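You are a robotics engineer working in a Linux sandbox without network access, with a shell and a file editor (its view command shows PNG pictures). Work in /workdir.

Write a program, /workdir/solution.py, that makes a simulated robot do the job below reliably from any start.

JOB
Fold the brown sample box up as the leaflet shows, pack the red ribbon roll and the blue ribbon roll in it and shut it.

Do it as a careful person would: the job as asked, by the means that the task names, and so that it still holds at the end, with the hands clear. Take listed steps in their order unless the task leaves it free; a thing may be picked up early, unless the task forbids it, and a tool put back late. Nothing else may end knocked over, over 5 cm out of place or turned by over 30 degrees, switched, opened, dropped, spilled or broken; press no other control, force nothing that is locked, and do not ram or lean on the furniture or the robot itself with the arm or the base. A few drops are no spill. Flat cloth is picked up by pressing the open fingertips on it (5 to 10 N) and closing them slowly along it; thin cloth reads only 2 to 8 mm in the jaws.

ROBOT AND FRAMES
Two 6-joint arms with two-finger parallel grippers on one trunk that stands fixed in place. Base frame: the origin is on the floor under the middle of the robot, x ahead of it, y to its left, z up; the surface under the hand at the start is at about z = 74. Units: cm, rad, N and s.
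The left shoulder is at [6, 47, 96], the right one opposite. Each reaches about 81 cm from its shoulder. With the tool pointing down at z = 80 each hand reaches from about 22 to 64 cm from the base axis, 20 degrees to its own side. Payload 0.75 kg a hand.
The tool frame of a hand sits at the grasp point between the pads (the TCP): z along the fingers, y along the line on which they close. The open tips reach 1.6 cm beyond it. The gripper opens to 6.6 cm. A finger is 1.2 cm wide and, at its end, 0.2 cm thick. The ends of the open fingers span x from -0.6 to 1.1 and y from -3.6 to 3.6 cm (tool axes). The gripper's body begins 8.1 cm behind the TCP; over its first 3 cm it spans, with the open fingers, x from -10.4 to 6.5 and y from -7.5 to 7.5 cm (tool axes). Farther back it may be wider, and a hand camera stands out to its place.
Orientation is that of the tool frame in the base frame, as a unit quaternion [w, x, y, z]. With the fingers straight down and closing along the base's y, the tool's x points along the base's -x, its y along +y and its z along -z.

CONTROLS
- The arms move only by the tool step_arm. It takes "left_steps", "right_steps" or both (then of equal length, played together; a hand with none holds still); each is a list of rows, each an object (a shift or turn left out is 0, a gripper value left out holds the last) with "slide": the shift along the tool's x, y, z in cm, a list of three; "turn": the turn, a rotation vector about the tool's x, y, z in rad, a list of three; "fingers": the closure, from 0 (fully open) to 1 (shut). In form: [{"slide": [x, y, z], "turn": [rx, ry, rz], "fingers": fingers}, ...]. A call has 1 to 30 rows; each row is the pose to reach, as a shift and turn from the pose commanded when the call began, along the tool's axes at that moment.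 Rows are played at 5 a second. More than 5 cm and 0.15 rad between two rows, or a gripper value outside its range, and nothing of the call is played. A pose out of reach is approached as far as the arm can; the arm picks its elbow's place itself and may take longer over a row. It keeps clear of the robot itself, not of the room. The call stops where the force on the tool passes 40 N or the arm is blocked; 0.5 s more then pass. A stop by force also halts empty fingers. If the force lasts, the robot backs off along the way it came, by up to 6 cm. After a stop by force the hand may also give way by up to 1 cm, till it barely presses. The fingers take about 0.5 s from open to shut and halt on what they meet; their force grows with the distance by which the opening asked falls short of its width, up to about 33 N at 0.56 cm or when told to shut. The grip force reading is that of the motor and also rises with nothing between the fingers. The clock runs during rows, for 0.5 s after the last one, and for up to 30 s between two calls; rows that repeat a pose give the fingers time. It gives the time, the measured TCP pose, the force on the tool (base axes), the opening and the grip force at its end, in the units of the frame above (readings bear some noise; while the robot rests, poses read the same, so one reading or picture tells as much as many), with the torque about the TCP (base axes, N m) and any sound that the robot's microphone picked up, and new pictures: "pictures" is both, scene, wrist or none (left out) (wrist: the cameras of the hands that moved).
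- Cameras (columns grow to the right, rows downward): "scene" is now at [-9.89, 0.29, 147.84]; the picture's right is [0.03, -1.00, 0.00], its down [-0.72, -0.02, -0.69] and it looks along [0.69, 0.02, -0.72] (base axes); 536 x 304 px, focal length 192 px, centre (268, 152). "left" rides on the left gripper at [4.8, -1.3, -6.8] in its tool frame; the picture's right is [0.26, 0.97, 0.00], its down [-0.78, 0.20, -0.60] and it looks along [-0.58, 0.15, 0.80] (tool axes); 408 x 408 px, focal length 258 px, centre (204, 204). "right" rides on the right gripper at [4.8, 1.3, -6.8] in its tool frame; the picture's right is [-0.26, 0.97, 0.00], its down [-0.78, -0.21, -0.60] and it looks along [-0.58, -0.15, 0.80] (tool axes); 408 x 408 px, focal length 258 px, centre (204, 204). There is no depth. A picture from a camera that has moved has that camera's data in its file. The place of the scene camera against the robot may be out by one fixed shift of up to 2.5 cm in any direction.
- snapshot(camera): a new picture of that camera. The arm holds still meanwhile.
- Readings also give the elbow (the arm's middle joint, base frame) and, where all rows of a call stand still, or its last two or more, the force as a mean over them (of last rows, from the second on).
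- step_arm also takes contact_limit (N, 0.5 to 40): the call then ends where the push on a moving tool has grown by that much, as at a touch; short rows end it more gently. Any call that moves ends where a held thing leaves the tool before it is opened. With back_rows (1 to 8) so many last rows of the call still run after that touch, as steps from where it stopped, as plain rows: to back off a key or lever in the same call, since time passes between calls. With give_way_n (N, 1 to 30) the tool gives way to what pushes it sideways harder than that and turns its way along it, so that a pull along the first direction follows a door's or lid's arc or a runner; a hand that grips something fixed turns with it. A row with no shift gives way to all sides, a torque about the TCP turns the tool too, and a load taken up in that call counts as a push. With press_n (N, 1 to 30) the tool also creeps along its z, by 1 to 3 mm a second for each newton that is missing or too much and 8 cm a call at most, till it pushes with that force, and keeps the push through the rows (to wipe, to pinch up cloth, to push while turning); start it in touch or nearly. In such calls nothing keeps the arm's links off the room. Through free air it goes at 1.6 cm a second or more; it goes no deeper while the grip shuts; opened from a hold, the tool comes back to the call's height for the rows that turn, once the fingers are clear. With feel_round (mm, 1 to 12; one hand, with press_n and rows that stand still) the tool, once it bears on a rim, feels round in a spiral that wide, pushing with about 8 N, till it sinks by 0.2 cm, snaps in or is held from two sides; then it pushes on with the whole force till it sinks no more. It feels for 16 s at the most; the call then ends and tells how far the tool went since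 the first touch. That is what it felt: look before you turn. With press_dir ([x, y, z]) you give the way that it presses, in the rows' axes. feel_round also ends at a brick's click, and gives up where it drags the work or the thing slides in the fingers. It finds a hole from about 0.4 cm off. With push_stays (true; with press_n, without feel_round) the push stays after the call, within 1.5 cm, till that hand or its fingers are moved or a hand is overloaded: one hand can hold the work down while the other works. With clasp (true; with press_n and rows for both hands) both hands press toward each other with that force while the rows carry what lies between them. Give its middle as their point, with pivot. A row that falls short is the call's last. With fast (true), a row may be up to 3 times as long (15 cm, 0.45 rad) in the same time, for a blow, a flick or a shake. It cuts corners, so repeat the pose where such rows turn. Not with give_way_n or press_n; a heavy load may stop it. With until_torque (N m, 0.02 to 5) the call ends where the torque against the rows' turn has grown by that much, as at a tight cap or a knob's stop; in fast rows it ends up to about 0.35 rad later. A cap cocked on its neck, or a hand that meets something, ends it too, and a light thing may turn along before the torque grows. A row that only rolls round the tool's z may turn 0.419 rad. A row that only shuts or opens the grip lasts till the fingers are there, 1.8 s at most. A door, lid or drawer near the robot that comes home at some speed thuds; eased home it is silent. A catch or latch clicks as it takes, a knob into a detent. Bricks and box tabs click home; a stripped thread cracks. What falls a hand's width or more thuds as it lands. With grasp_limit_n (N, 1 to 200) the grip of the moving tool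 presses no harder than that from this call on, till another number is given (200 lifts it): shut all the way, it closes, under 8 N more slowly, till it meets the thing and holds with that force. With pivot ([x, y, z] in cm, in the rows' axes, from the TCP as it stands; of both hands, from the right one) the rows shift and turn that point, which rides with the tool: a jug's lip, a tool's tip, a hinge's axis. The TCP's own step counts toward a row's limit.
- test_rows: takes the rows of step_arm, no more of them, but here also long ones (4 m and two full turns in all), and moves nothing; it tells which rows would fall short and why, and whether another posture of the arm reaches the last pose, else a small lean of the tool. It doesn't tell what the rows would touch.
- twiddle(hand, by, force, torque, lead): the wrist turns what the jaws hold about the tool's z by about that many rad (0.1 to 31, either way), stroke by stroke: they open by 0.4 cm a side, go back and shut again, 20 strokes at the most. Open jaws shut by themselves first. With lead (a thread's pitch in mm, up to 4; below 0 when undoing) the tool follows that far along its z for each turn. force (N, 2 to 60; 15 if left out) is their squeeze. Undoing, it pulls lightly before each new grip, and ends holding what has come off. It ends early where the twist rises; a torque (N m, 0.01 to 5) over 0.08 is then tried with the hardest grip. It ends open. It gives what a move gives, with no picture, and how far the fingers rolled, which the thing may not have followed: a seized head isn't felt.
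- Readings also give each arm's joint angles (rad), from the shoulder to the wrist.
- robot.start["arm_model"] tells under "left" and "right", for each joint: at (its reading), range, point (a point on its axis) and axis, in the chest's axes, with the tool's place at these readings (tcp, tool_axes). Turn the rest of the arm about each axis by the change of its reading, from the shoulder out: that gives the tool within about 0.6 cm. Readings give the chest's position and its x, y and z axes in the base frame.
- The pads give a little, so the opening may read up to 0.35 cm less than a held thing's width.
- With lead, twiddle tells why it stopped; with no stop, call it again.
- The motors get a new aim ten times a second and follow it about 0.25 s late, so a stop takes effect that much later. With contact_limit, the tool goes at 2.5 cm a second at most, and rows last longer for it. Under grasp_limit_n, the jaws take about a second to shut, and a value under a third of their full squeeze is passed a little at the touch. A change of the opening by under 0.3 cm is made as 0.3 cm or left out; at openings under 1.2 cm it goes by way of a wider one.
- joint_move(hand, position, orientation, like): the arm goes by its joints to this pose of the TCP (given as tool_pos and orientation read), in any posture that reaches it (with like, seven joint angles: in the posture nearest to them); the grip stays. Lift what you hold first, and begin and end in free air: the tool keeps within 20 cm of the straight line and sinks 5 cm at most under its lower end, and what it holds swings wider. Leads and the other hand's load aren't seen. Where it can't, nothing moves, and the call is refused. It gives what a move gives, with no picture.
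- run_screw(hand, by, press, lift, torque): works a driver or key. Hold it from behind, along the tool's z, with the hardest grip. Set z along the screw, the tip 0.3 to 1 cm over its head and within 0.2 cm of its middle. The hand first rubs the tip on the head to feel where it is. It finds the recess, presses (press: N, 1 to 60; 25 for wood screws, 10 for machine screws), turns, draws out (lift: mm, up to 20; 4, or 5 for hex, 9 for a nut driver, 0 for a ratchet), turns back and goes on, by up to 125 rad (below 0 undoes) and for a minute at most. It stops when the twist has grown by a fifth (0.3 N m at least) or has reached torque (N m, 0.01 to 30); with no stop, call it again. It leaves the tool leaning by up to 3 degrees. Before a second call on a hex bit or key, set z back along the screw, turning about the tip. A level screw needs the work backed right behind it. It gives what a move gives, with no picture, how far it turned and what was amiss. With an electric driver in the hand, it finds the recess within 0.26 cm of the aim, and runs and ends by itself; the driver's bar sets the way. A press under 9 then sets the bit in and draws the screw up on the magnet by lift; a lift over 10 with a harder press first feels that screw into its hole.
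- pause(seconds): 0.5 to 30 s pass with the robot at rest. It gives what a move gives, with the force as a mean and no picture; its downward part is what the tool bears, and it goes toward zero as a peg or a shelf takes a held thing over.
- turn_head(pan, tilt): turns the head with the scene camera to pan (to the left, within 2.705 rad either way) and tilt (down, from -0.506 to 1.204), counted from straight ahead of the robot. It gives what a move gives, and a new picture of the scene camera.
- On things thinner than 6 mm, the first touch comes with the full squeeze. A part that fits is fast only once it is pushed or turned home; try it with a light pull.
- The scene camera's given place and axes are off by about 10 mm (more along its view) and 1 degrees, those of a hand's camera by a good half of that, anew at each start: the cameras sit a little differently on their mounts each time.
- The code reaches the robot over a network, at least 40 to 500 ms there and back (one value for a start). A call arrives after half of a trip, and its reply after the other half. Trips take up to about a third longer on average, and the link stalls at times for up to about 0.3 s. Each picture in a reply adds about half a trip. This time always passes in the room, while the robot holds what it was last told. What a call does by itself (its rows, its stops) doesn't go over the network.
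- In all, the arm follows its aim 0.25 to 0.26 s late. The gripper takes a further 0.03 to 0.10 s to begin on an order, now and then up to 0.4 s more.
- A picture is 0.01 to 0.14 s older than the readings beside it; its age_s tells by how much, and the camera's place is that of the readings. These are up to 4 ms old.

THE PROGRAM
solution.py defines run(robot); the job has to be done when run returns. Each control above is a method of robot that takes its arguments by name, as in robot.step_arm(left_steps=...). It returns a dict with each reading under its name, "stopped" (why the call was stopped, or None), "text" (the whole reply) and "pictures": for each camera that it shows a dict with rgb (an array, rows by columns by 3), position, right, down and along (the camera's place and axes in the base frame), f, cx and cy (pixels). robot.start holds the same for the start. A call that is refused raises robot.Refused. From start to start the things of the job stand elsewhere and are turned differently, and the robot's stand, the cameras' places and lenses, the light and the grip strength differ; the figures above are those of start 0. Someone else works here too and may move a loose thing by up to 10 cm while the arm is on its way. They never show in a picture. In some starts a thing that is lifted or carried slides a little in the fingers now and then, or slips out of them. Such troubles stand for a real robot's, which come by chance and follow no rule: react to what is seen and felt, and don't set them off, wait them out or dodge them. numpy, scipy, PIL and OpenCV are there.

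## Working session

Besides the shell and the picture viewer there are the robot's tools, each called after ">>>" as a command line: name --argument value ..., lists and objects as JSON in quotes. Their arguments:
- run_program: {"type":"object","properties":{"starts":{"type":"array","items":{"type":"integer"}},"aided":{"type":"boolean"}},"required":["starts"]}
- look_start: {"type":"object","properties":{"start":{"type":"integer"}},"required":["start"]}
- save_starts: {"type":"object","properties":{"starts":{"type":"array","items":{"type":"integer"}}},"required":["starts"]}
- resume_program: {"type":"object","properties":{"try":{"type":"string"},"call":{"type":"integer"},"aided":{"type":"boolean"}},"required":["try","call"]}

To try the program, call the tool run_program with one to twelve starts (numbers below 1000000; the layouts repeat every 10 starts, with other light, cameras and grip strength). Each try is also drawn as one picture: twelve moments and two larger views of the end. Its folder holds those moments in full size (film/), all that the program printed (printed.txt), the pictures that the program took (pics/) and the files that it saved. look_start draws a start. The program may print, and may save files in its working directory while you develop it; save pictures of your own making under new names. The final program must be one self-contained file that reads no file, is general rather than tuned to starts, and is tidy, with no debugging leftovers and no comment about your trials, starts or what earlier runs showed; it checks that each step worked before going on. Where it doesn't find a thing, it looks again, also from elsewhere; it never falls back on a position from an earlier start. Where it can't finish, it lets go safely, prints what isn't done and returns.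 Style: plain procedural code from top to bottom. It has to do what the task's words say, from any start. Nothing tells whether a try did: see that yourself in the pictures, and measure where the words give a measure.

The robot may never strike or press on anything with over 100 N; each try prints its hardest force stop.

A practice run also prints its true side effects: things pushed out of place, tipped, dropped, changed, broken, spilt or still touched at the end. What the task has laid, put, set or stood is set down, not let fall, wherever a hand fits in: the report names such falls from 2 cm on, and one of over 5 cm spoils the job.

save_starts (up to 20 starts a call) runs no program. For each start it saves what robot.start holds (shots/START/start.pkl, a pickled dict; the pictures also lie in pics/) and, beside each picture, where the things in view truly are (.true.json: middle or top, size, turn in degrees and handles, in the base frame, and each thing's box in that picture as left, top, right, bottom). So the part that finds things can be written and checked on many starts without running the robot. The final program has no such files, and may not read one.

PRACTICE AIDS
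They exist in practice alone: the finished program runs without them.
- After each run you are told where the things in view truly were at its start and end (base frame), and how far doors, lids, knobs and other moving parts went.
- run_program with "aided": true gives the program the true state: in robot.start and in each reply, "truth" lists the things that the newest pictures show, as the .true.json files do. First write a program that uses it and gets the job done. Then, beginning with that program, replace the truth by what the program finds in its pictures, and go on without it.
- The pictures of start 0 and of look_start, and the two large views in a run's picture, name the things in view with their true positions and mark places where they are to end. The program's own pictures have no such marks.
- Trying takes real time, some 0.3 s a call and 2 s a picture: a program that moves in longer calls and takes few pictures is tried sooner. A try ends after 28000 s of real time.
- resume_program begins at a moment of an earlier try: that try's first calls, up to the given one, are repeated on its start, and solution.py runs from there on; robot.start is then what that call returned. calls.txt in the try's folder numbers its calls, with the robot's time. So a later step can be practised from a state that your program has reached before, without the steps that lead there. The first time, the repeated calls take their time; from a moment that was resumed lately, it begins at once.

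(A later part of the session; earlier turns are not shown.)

```bash
cd /workdir; cat lib.py motion.py main.py hook.py
```

```text
import re
from types import SimpleNamespace

import cv2
import numpy as np
from scipy.spatial.transform import Rotation

HANDS = ('left', 'right')
OTHER = {'left': 'right', 'right': 'left'}
MIRROR = {'left': -1, 'right': 1}
TABLE = 74.0
DECK = 18., 83.                         # front and top of the robot's own deck
CHART = 90, 140                         # extent of the maps of the table
UP = np.array([0., 0., 1.])
TIP = np.array([.39, 0., 1.6])          # midway between the fingertips, tool frame
FULL_GAP = 6.6
SAG = np.radians([.3, .16, .17, .3, .3, 0])         # give of each joint per N m
DRAG = np.radians([.22, .75, .55, .3, .3, .35])     # lag of each joint from friction
S = SimpleNamespace()                   # what is known of robot and work


class GiveUp(Exception):
    """The job can't be finished."""


class Upset(Exception):
    """A piece of work has to be broken off: a thing was moved, a place is out of reach, or a force stopped the hand."""


# ---------------------------------------------------------------- geometry

def vec(*a):
    return np.array(a, float)


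def unit(v):
    return v / np.linalg.norm(v)


def rot(v):
    return cv2.Rodrigues(np.asarray(v, float))[0]


def rotvec(R):
    return Rotation.from_matrix(R).as_rotvec()


def about(axis, degrees):
    return rot(np.asarray(axis, float) * np.radians(degrees))


def rz(a):
    c, s = np.cos(a), np.sin(a)
    return np.array([[c, -s, 0], [s, c, 0], [0, 0, 1]])


def ry(a):
    c, s = np.cos(a), np.sin(a)
    return np.array([[c, 0, s], [0, 1, 0], [-s, 0, c]])


def frame(z, y):
    """Tool orientation with the fingers along z, closing along y."""
    z = unit(np.asarray(z, float))
    y = unit(y - z * (y @ z))
    return np.array([np.cross(y, z), y, z]).T


# ---------------------------------------------------------------- arm model

def read_arm(model):
    point, at = np.array(model['point']), model['at']
    upper, fore = point[3] - point[1], point[5] - point[3]
    radial = np.cross(model['axis'][1], UP)
    return SimpleNamespace(
        shoulder=point[1] + np.round(S.now['chest position']),
        upper=np.linalg.norm(upper), fore=np.linalg.norm(fore),
        hand=np.linalg.norm(model['tcp'] - point[5]),
        bend=np.arctan2(upper @ radial, upper[2]) - at[1],
        limits=np.delete(model['range'], 2, 0), offset=np.zeros(6), gap=FULL_GAP)


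def chain(h, q):
    """TCP, orientation, and a point on each joint's axis with that axis."""
    arm, s = S.arm[h], MIRROR[h]
    waist = rz(s * q[0])
    fore = waist @ ry(q[1] + q[2])
    rolled = fore @ rz(s * q[3])
    R = rolled @ ry(q[4]) @ rz(s * q[5])
    elbow = arm.shoulder + arm.upper * (waist @ ry(q[1] + arm.bend))[:, 2]
    wrist = elbow + arm.fore * fore[:, 2]
    points = np.array([arm.shoulder, arm.shoulder, elbow, wrist, wrist, wrist])
    axes = np.array([s * UP, waist[:, 1], waist[:, 1], s * fore[:, 2], rolled[:, 1], s * R[:, 2]])
    return wrist + arm.hand * R[:, 2], R, points, axes


def solve(h, tip, R):
    """Joint angles that put the fingertips there, or None if too far."""
    arm, s = S.arm[h], MIRROR[h]
    w = tip - R @ TIP - arm.hand * R[:, 2] - arm.shoulder
    d = np.linalg.norm(w)
    if not 8 < d < arm.upper + arm.fore:
        return None
    azimuth, line = np.arctan2(w[1], w[0]), np.arccos(w[2] / d)
    a1 = line - np.arccos((d * d + arm.upper ** 2 - arm.fore ** 2) / (2 * d * arm.upper))
    a2 = line + np.arccos((d * d + arm.fore ** 2 - arm.upper ** 2) / (2 * d * arm.fore))
    m = (rz(azimuth) @ ry(a2)).T @ R
    return vec(s * azimuth, a1 - arm.bend, a2 - a1 + arm.bend, s * np.arctan2(m[1, 2], m[0, 2]),
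               np.arccos(np.clip(m[2, 2], -1, 1)), s * np.arctan2(m[2, 1], -m[2, 0]))


def ease(h, q):
    """How far (rad) the posture is from a joint's end, a stretched elbow or a straight wrist."""
    if q is None:
        return -1.
    low, high = S.arm[h].limits.T
    return min((q - low).min(), (high - q).min(), (q[2] - .3) / 2, q[4] - .2)


def weight_torque(h, q):
    p, R, points, axes = chain(h, q)
    masses = ((.8, .3 * points[1] + .7 * points[2], 1), (.32, .75 * points[2] + .25 * points[3], 2),
              (.41, .22 * points[2] + .78 * points[3], 3), (.12, points[4], 4),
              (.55, p - 11 * R[:, 2] - 1.5 * R[:, 0], 5))
    torque = np.zeros(6)
    for mass, centre, last in masses:
        moment = np.cross(centre - points[:last + 1], -.0981 * mass * UP)
        torque[:last + 1] += (moment * axes[:last + 1]).sum(1)
    return torque


def hand_balls(gap):
    """The hand as balls (x, y, z, radius) in the tool frame."""
    balls = [(0, y, -9.8, 1.9) for y in (-6, -4, -2, 0, 2, 4, 6)]
    balls += [(0, 0, z, 3.3) for z in (-13, -16.5, -20)]
    balls += [(-4.5, 0, -12, 2.6), (-7.7, 0, -11, 3), (2.5, 0, -9.5, 2.2), (4.8, 0, -8.2, 2.5)]
    for s in (-1, 1):
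        balls += [(x, s * (gap / 2 + y), z, r) for x, y, z, r in
                  ((.3, .5, -.2, 1), (.15, .8, -2, 1.55), (-.8, 1.3, -4.2, 1.6), (.8, 1.3, -4.2, 1.6),
                   (-1.4, 1.7, -6.8, 1.9), (1.1, 1.7, -6.8, 1.9))]
    return np.array(balls, float)


def arm_balls(h, q, gap):
    p, R, points, _ = chain(h, q)
    hand = hand_balls(gap)
    hand[:, :3] = hand[:, :3] @ R.T + p
    fore = [(*(points[3] + k * (points[2] - points[3])), 3) for k in (.15, .3, .45, .6)]
    return np.vstack([hand, fore])


def ball_gap(a, b):
    return (np.linalg.norm(a[:, None, :3] - b[None, :, :3], axis=2) - a[:, None, 3] - b[None, :, 3]).min()


def mapped(chart, points):
    """A map of the table, one cell to the cm, read at these points."""
    cells = np.clip(np.round(np.atleast_2d(points)[:, :2]) + (0, CHART[1] // 2), 0, np.subtract(CHART, 1)).astype(int)
    return chart[cells[:, 0], cells[:, 1]]


def room_gap(balls):
    """Clearance of a hand, fingers aside, from the table, the robot's deck and what stands behind the work."""
    body = balls[balls[:, 3] > 1.85]
    deck = np.hypot(np.maximum(body[:, 0] - DECK[0], 0), np.maximum(body[:, 2] - DECK[1], 0))
    behind = mapped(S.elbow_room, body) + (body[:, 2] - TABLE) / 3
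    return (np.min([body[:, 2] - TABLE, deck, behind], 0) - body[:, 3]).min()


# ---------------------------------------------------------------- moving

def call(name, **arguments):
    reply = getattr(S.robot, name)(**arguments)
    if 't' in reply:
        S.now = reply
    S.clicks += str(reply.get('heard')).count('click')
    return reply


def joints(h):
    return np.delete(S.now[h + '_joint angles'], 2)


def tips(h):
    """Where the fingertips are, and how the hand is turned."""
    p, R = chain(h, joints(h) + S.arm[h].offset)[:2]
    return p + R @ TIP, R


def gap(h):
    return S.now[h + '_finger_gap']


def take_stock(h):
    """Start afresh from the measured pose."""
    arm = S.arm[h]
    arm.q, arm.lag, arm.pose = joints(h), np.zeros(6), tips(h)
    arm.sent, arm.lead = chain(h, arm.q)[:2], np.zeros(3)


def command(h, tip, R):
    """The pose to ask for so that the soft arm gets its fingertips there."""
    arm = S.arm[h]
    q = solve(h, tip, R)
    if q is None:
        raise Upset
    q = q - arm.offset
    arm.lag = np.clip(arm.lag + (q - arm.q) / .002, -1, 1)
    arm.q, arm.pose = q, (tip, R)
    return chain(h, q - SAG * weight_torque(h, q) + DRAG * arm.lag)[:2]


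def goto(h, tip, R):
    """A move by the joints through free air."""
    arm = S.arm[h]
    first, sent = joints(h), command(h, tip, R)
    arm.lead = np.zeros(3)
    try:
        reply = call('joint_move', hand=h, position=sent[0].tolist(), like=np.insert(arm.q, 2, 0).tolist(),
                     orientation=np.roll(Rotation.from_matrix(sent[1]).as_quat(), 1).tolist())
    except S.robot.Refused:
        steps = np.linspace(first, arm.q, int(np.abs(arm.q - first).max() / .1) + 2)[1:-1]
        play(h, between(arm.sent, [chain(h, q)[:2] for q in steps] + [sent], 4, 8), None, 1)
        return
    arm.sent = sent
    if reply['stopped']:
        take_stock(h)
        raise Upset


def between(start, way, step, degrees):
    poses, (p0, R0) = [], start
    for p, R in way:
        turn = rotvec(R0.T @ R)
        n = int(max(np.linalg.norm(p - p0) / step, np.degrees(np.linalg.norm(turn)) / degrees) + .999) or 1
        poses += [(p0 + (p - p0) * k / n, R0 @ rot(turn * k / n)) for k in range(1, n + 1)]
        p0, R0 = p, R
    return poses


def play(h, poses, gaps, hold, press=0, **options):
    """Send commanded poses as rows."""
    arm = S.arm[h]
    gaps = np.broadcast_to(arm.gap if gaps is None else gaps, len(poses))
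    rows = list(zip(poses, gaps))
    rows += rows[-1:] * hold
    while rows:
        (p0, R0), part = arm.sent, rows[:30]
        steps = [{'slide': (R0.T @ (p - p0)).tolist(), 'turn': rotvec(R0.T @ R).tolist(),
                  'fingers': float(np.clip(1 - g / FULL_GAP, 0, 1))} for (p, R), g in part]
        if press:
            options.update(press_n=float(press), press_dir=(tips(h)[1].T @ -UP).tolist())
        stopped = call('step_arm', **{h + '_steps': steps}, **options)['stopped'] or ''
        row = re.search(r'row (\d+)', stopped)
        done = min(max(int(row[1]), 1), len(part)) if row else len(part)
        arm.sent, arm.gap = part[done - 1]
        rows = rows[done:]
        if stopped and 'left the tool' not in stopped:
            take_stock(h)
            raise Upset
        if stopped and not press:       # the robot has given up its aim for the measured pose
            aim, arm.sent = arm.sent, chain(h, joints(h))[:2]
            rows = [(pose, arm.gap) for pose in between(arm.sent, [aim], 1, 5)] + rows


def follow(h, way, step=3., degrees=6., gaps=None, hold=0, **options):
    """Take the fingertips through these poses."""
    poses = [command(h, *pose) for pose in between(S.arm[h].pose, way, step, degrees)]
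    play(h, poses, gaps, hold, **options)


def nudge(h, way=None, press=0, gaps=None, hold=0, **options):
    """Rows counted from the last aim, for work in touch; with press the force sets the height."""
    arm = S.arm[h]
    (tip0, R0), (p0, sent) = arm.pose, arm.sent
    way = way or [arm.pose]
    poses = [(p0 + sent @ R0.T @ (tip - tip0 - (R - R0) @ TIP), sent @ R0.T @ R) for tip, R in way]
    arm.pose = way[-1]
    play(h, poses, gaps, hold, press, **options)


def swung(pose, point, axis, degrees):
    turn = about(axis, degrees)
    return point + turn @ (pose[0] - point), turn @ pose[1]


def swing(h, point, axis, degrees, step):
    n = int(abs(degrees) / step + .999) or 1
    return [swung(S.arm[h].pose, point, axis, degrees * k / n) for k in range(1, n + 1)]


def lift(h, rise, gaps=None):
    tip, R = S.arm[h].pose
    nudge(h, between((tip, R), [(tip + rise * UP, R)], 1.5, 6), gaps=gaps)
    goto(h, *tips(h))


def drifting(poses, shift):
    return [(p + shift * (k + 1) / len(poses), R) for k, (p, R) in enumerate(poses)]


def slide(h, shift, press, rows=4, **options):
    nudge(h, drifting([S.arm[h].pose] * rows, shift), press, **options)


def bear_down(h, force):
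    """Touch down and press. The arm is drawn in meanwhile, or its give would shove the work away."""
    home = unit((S.arm[h].shoulder - tips(h)[0]) * (1, 1, 0))
    nudge(h, press=6, hold=7)
    steps = int((force - 6) / 9 + .999)
    for k in range(1, steps + 1):
        slide(h, home * .05 * (force - 6) / steps, 6 + (force - 6) * k / steps, 3, hold=1)


def strive(h, tip, R, opening=0., tries=1, most=4., **options):
    """Move against a resistance: the aim is led on by as much as the soft arm stays behind.
    Returns how far short the fingertips end."""
    arm = S.arm[h]
    for _ in range(tries):
        part = between(arm.pose, [(tip + arm.lead, R)], .6, 4)
        gaps = np.linspace(arm.gap, opening, len(part) + 1)[1:]
        play(h, [command(h, *pose) for pose in part], gaps, 0, **options)
        short = tip - tips(h)[0]
        arm.lead = arm.lead + short - np.clip(short, -.25, .25)
        arm.lead *= most / max(most, np.linalg.norm(arm.lead))
        if np.linalg.norm(short) < .5:
            break
    return np.linalg.norm(short)


def withdraw():
    """Let go and draw both hands back from the work."""
    S.busy, S.hold = set(), None
    for h in HANDS:
        for _ in range(2):
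            take_stock(h)
            tip, R = tips(h)
            if tip[2] > TABLE + 21:
                break
            try:
                if h == S.laden:
                    nudge(h, press=4, hold=29)
                    S.laden, tip = None, tips(h)[0]
                    take_stock(h)
                nudge(h, gaps=min(gap(h) + 1.5, FULL_GAP), hold=2)
                back = tip - 4 * R[:, 2] + UP
                follow(h, [(back, R), (back + 6 * UP, R)], 1.2)
                break
            except Upset:
                pass


# ---------------------------------------------------------------- the job

def attempt(action, *arguments):
    """One piece of work, and a look at what came of it. False if it was broken off."""
    try:
        action(*arguments)
        calm = True
    except Upset:
        withdraw()
        calm = False
    look()
    return calm


def fold(name, angle, tries, action, *arguments):
    """Repeat an action till that crease is seen to rest at this angle or more."""
    for _ in range(tries):
        if S.angles[name] < angle:
            attempt(action, *arguments)
    if S.angles[name] < angle:
        raise GiveUp('the %s is not folded' % name)


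def clear_work_place():
    goal = work_place()
    for colour in 3 * COLOURS:
        seek_roll(colour)
        if distance_to_work(S.rolls[colour], goal) < 5.2:
            attempt(set_aside, colour, goal)


def bring_to_work_place():
    for _ in range(4):
        goal = work_place()
        off = np.diff(places_between(S.place, goal, 2), axis=0)[0]
        if np.hypot(*off[:2]) < 2.5 and abs(off[2]) < .09:
            break
        clear_work_place()
        attempt(carry, goal)


def fold_sides():
    clear_work_place()
    for name in sorted(('left side', 'right side'), key=lambda name: -plan_stroke(name).score):
        fold(name, 55, 10, stroke, name)
        attempt(bend, name, 154)
        fold(name, 78, 3, bend, name, 158)
    fold('inner wall', 23, 8, stroke, 'inner wall')     # far enough to be gripped later
    bring_to_work_place()


def fold_ears():
    for end in ENDS:
        for side in SIDES:
            fold(ear_name(side, end), 66, 4, fold_ear, side, end)


def fold_front():
    for _ in range(5):
        fold('front wall', 28, 3, raise_front)
        attempt(let_up)
        for side in SIDES:
            attempt(erect, side)
        attempt(roll_over)
        if S.angles['front wall'] > 75 and (S.clicks >= 2 or S.angles['wall top'] + S.angles['inner wall'] > 150):
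            settle(dict.fromkeys(FRONT + ('left side', 'right side', 'left front ear', 'right front ear'), 90.))
            return
    raise GiveUp('the inner wall is not latched')


def fold_lid_edges():
    for name in LID[3:]:
        fold(name, 55, 10, stroke, name)
        fold(name, 88, 3, bend, name, 168)
        settle({name: S.angles[name]})
    fold('lid flap', 55, 10, stroke, 'lid flap')


def fold_back_wall():
    attempt(lift_lid)
    fold('back wall', 18, 2, lift_lid)
    attempt(let_up)


def pack_rolls():
    for colour in 5 * COLOURS:
        if not packed(colour):
            attempt(pack, colour)
    for colour in COLOURS:
        if not packed(colour):
            raise GiveUp('the %s roll is not packed' % colour)


def shut_box():
    for _ in range(4):
        if sum(lid_state()) < 150:
            attempt(tuck_lid)
        if sum(lid_state()) >= 150 and attempt(press_lid) and sum(lid_state()) > 168:
            return
    raise GiveUp('the lid is not shut')


def begin(robot):
    S.robot, S.now = robot, robot.start
    S.arm = {h: read_arm(robot.start['arm_model'][h]) for h in HANDS}
    S.errors, S.known, S.white = np.zeros(30), np.eye(30), dict.fromkeys(CAMERAS, vec(150, 150, 150))
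    S.footing = S.elbow_room = np.full(CHART, 50.)
    S.place, S.angles, S.rolls = vec(42, 0, np.pi), dict.fromkeys(HINGES, 0.), {}
    S.expected, S.loose, S.busy, S.hold, S.laden, S.clicks = {}, set(), set(), None, None, 0
    for h in HANDS:
        take_stock(h)


STEPS = survey, fold_sides, fold_ears, fold_front, fold_lid_edges, fold_back_wall, pack_rolls, shut_box


def run(robot):
    begin(robot)
    for k, step in enumerate(STEPS):
        try:
            step()
        except (GiveUp, Upset, robot.Refused) as reason:
            withdraw()
            print('Stopped:', str(reason) or 'a hand met something', '- not done:',
                  ', '.join(left.__name__.replace('_', ' ') for left in STEPS[k:]))
            return
    print('The box is folded, packed and shut.')


# ================================================================ dev hook
import pickle, time, traceback, os
np.set_printoptions(precision=2, suppress=True, linewidth=170)
LOG=[]; D=SimpleNamespace(n=0,verbose=set(),file=None,depth=[],T={},t0=time.time())
SHORT={'left side':'LS','right side':'RS','left front ear':'LFE','right front ear':'RFE','left back ear':'LBE','right back ear':'RBE','front wall':'FW','wall top':'WT','inner wall':'IW','back wall':'BW','lid':'LID','left lid wing':'LW','right lid wing':'RW','lid flap':'FL'}
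def log(*a):
    if D.file is None: D.file=open('dev.txt','w')
    print(D.n,*a,file=D.file,flush=True)
_call=call
def call(name,**k):
    D.n+=1
    try: r=_call(name,**k)
    except S.robot.Refused as e:
        log('REFUSED',name,str(e)[:100]); raise
    LOG.append((D.n,name,k,r))
    if r.get('stopped') and 'left the tool' not in r['stopped']: log('STOP',D.depth[-1:],name,r['stopped'][:110])
    for key in r:
        if 'out of reach' in key: log('REACH',key)
    if r.get('heard'): log('HEARD',r['heard'])
    for t in r.get('truth',[]):
        n=t['name'].replace('brown sample box','').strip()
        D.T[n if 'roll' not in n else n+str(np.round(t['centre'][:2]))]=t
    return r
def inbox(p): return rz(S.place[2]).T@(p-at(0,0))
def brief(h,tag='',*cams):
    D.T={}
    for c in cams or ['scene']: call('snapshot',camera=c)
    T=D.T; p,R=tips(h); b=T.get('',{})
    log(' ',tag,h[0],inbox(p).round(1),'g%.1f'%gap(h),(rz(S.place[2]).T@vec(*S.now[h+'_force'])).round(0),'box',inbox(vec(*b['centre']))[:2].round(1) if b else '',b.get('tilt'),*['%s=%.0f'%(SHORT[n],T[n]['now']) for n in SHORT if n in T and n in S.expected])
def save():
    d={k:v for k,v in vars(S).items() if k!='robot'}
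    if S.hold: d['hold']=SimpleNamespace(**{**vars(S.hold),'kind':(S.hold.kind[0].__name__,S.hold.kind[1])})
    d['now']={k:v for k,v in S.now.items() if k!='pictures'}
    os.makedirs('st',exist_ok=True); pickle.dump(d,open('st_%d.pkl'%D.n,'wb'))
def restore(d,n):
    vars(S).update(pickle.load(open('/workdir/runs/%s/st_%d.pkl'%(d,n),'rb'))); D.n=n
    if S.hold: S.hold.kind=(globals()[S.hold.kind[0]],S.hold.kind[1])
_look=look
def look():
    old=dict(S.angles); D.T={}; t=time.process_time(); _look(); T=D.T; b=T.get('',{})
    e=np.r_[S.place[:2]-b['centre'][:2],(np.degrees(S.place[2])-b['yaw']+180)%360-180] if b else np.zeros(3)
    log('look t%.0f'%S.now['t'],'(%.1f %.1f %.0f)'%(*S.place[:2],np.degrees(S.place[2])),'e(%.1f %.1f %.0f)'%tuple(e),
        *['%s=%.0f'%(SHORT[n],S.angles[n])+('/%.0f'%T[n]['now'] if n in T else '') for n in SHORT if abs(S.angles[n]-old[n])>3 or n in T and abs(T[n]['now']-S.angles[n])>4],
        'cpu%.0f'%(time.process_time()-t))
    save()
def wrap(name,show=True):
    f=globals()[name]
    def g(*a,**k):
        if show: log(name,*[x for x in a if isinstance(x,(str,int,float,np.ndarray))])
        D.depth.append(name)
        try: return f(*a,**k)
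        except Upset:
            if show: log('UPSET in',name,[x.name+':%d'%x.lineno for x in traceback.extract_tb(__import__('sys').exc_info()[2])][-3:])
            raise
        finally: D.depth.pop()
    g.__name__=name; globals()[name]=g
for _n in 'stroke bend erect carry drag fold_ear raise_front roll_over lift_lid tuck_lid press_lid move_roll withdraw'.split(): wrap(_n)
_refine=refine
def refine(*a,**k):
    r=_refine(*a,**k)
    if len(a)>4: log('calibrated miss %.2f'%r[1],*[np.degrees(S.errors[CAMERAS[h]][6:]).round(1) for h in HANDS])
    return r
_moved=box_moved
def box_moved():
    r=_moved()
    if r: log('BOX MOVED')
    return r
_trace=trace
def trace(plan,path,press,hold=0,**k):
    _trace(plan,path,press,hold,**k)
    if hold: brief(plan.h,'bent: want %s got %.0f'%(np.round(path[-1],1),rolled(plan,tips(plan.h))))
_feasible=feasible
def feasible(plan):
    if plan.score<.6: log('  score %.1f margin %.1f'%(plan.score,plan.margin),getattr(plan,'h',''))
    return _feasible(plan)
_arrange=arrange
def arrange(p,*a):
    t=time.process_time(); r=_arrange(p,*a); t=time.process_time()-t
    if t>8: log('  arrange',p.__name__,'%.1f cpu%.0f'%(r.score,t))
    return r
_strive=strive
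def strive(h,*a,**k):
    r=_strive(h,*a,**k)
    if D.verbose&set(D.depth): brief(h,'%s short %.1f'%(inbox(a[0]).round(1),r))
    return r
def resume(d,n,*steps):
    r=S.robot; restore(d,n); S.robot=r
    try:
        for step in steps: step()
    except GiveUp as e: log('GIVE UP',e); withdraw()
_run=run
def run(robot):
    try:
        if 'test' in globals():
            robot.start.setdefault('chest position',[0,0,96]); S.robot=robot; test()
        else: _run(robot)
    except Exception:
        log(traceback.format_exc()); raise
    finally:
        log('end real %.0f'%(time.time()-D.t0)); pickle.dump(LOG,open('log.pkl','wb'))
```

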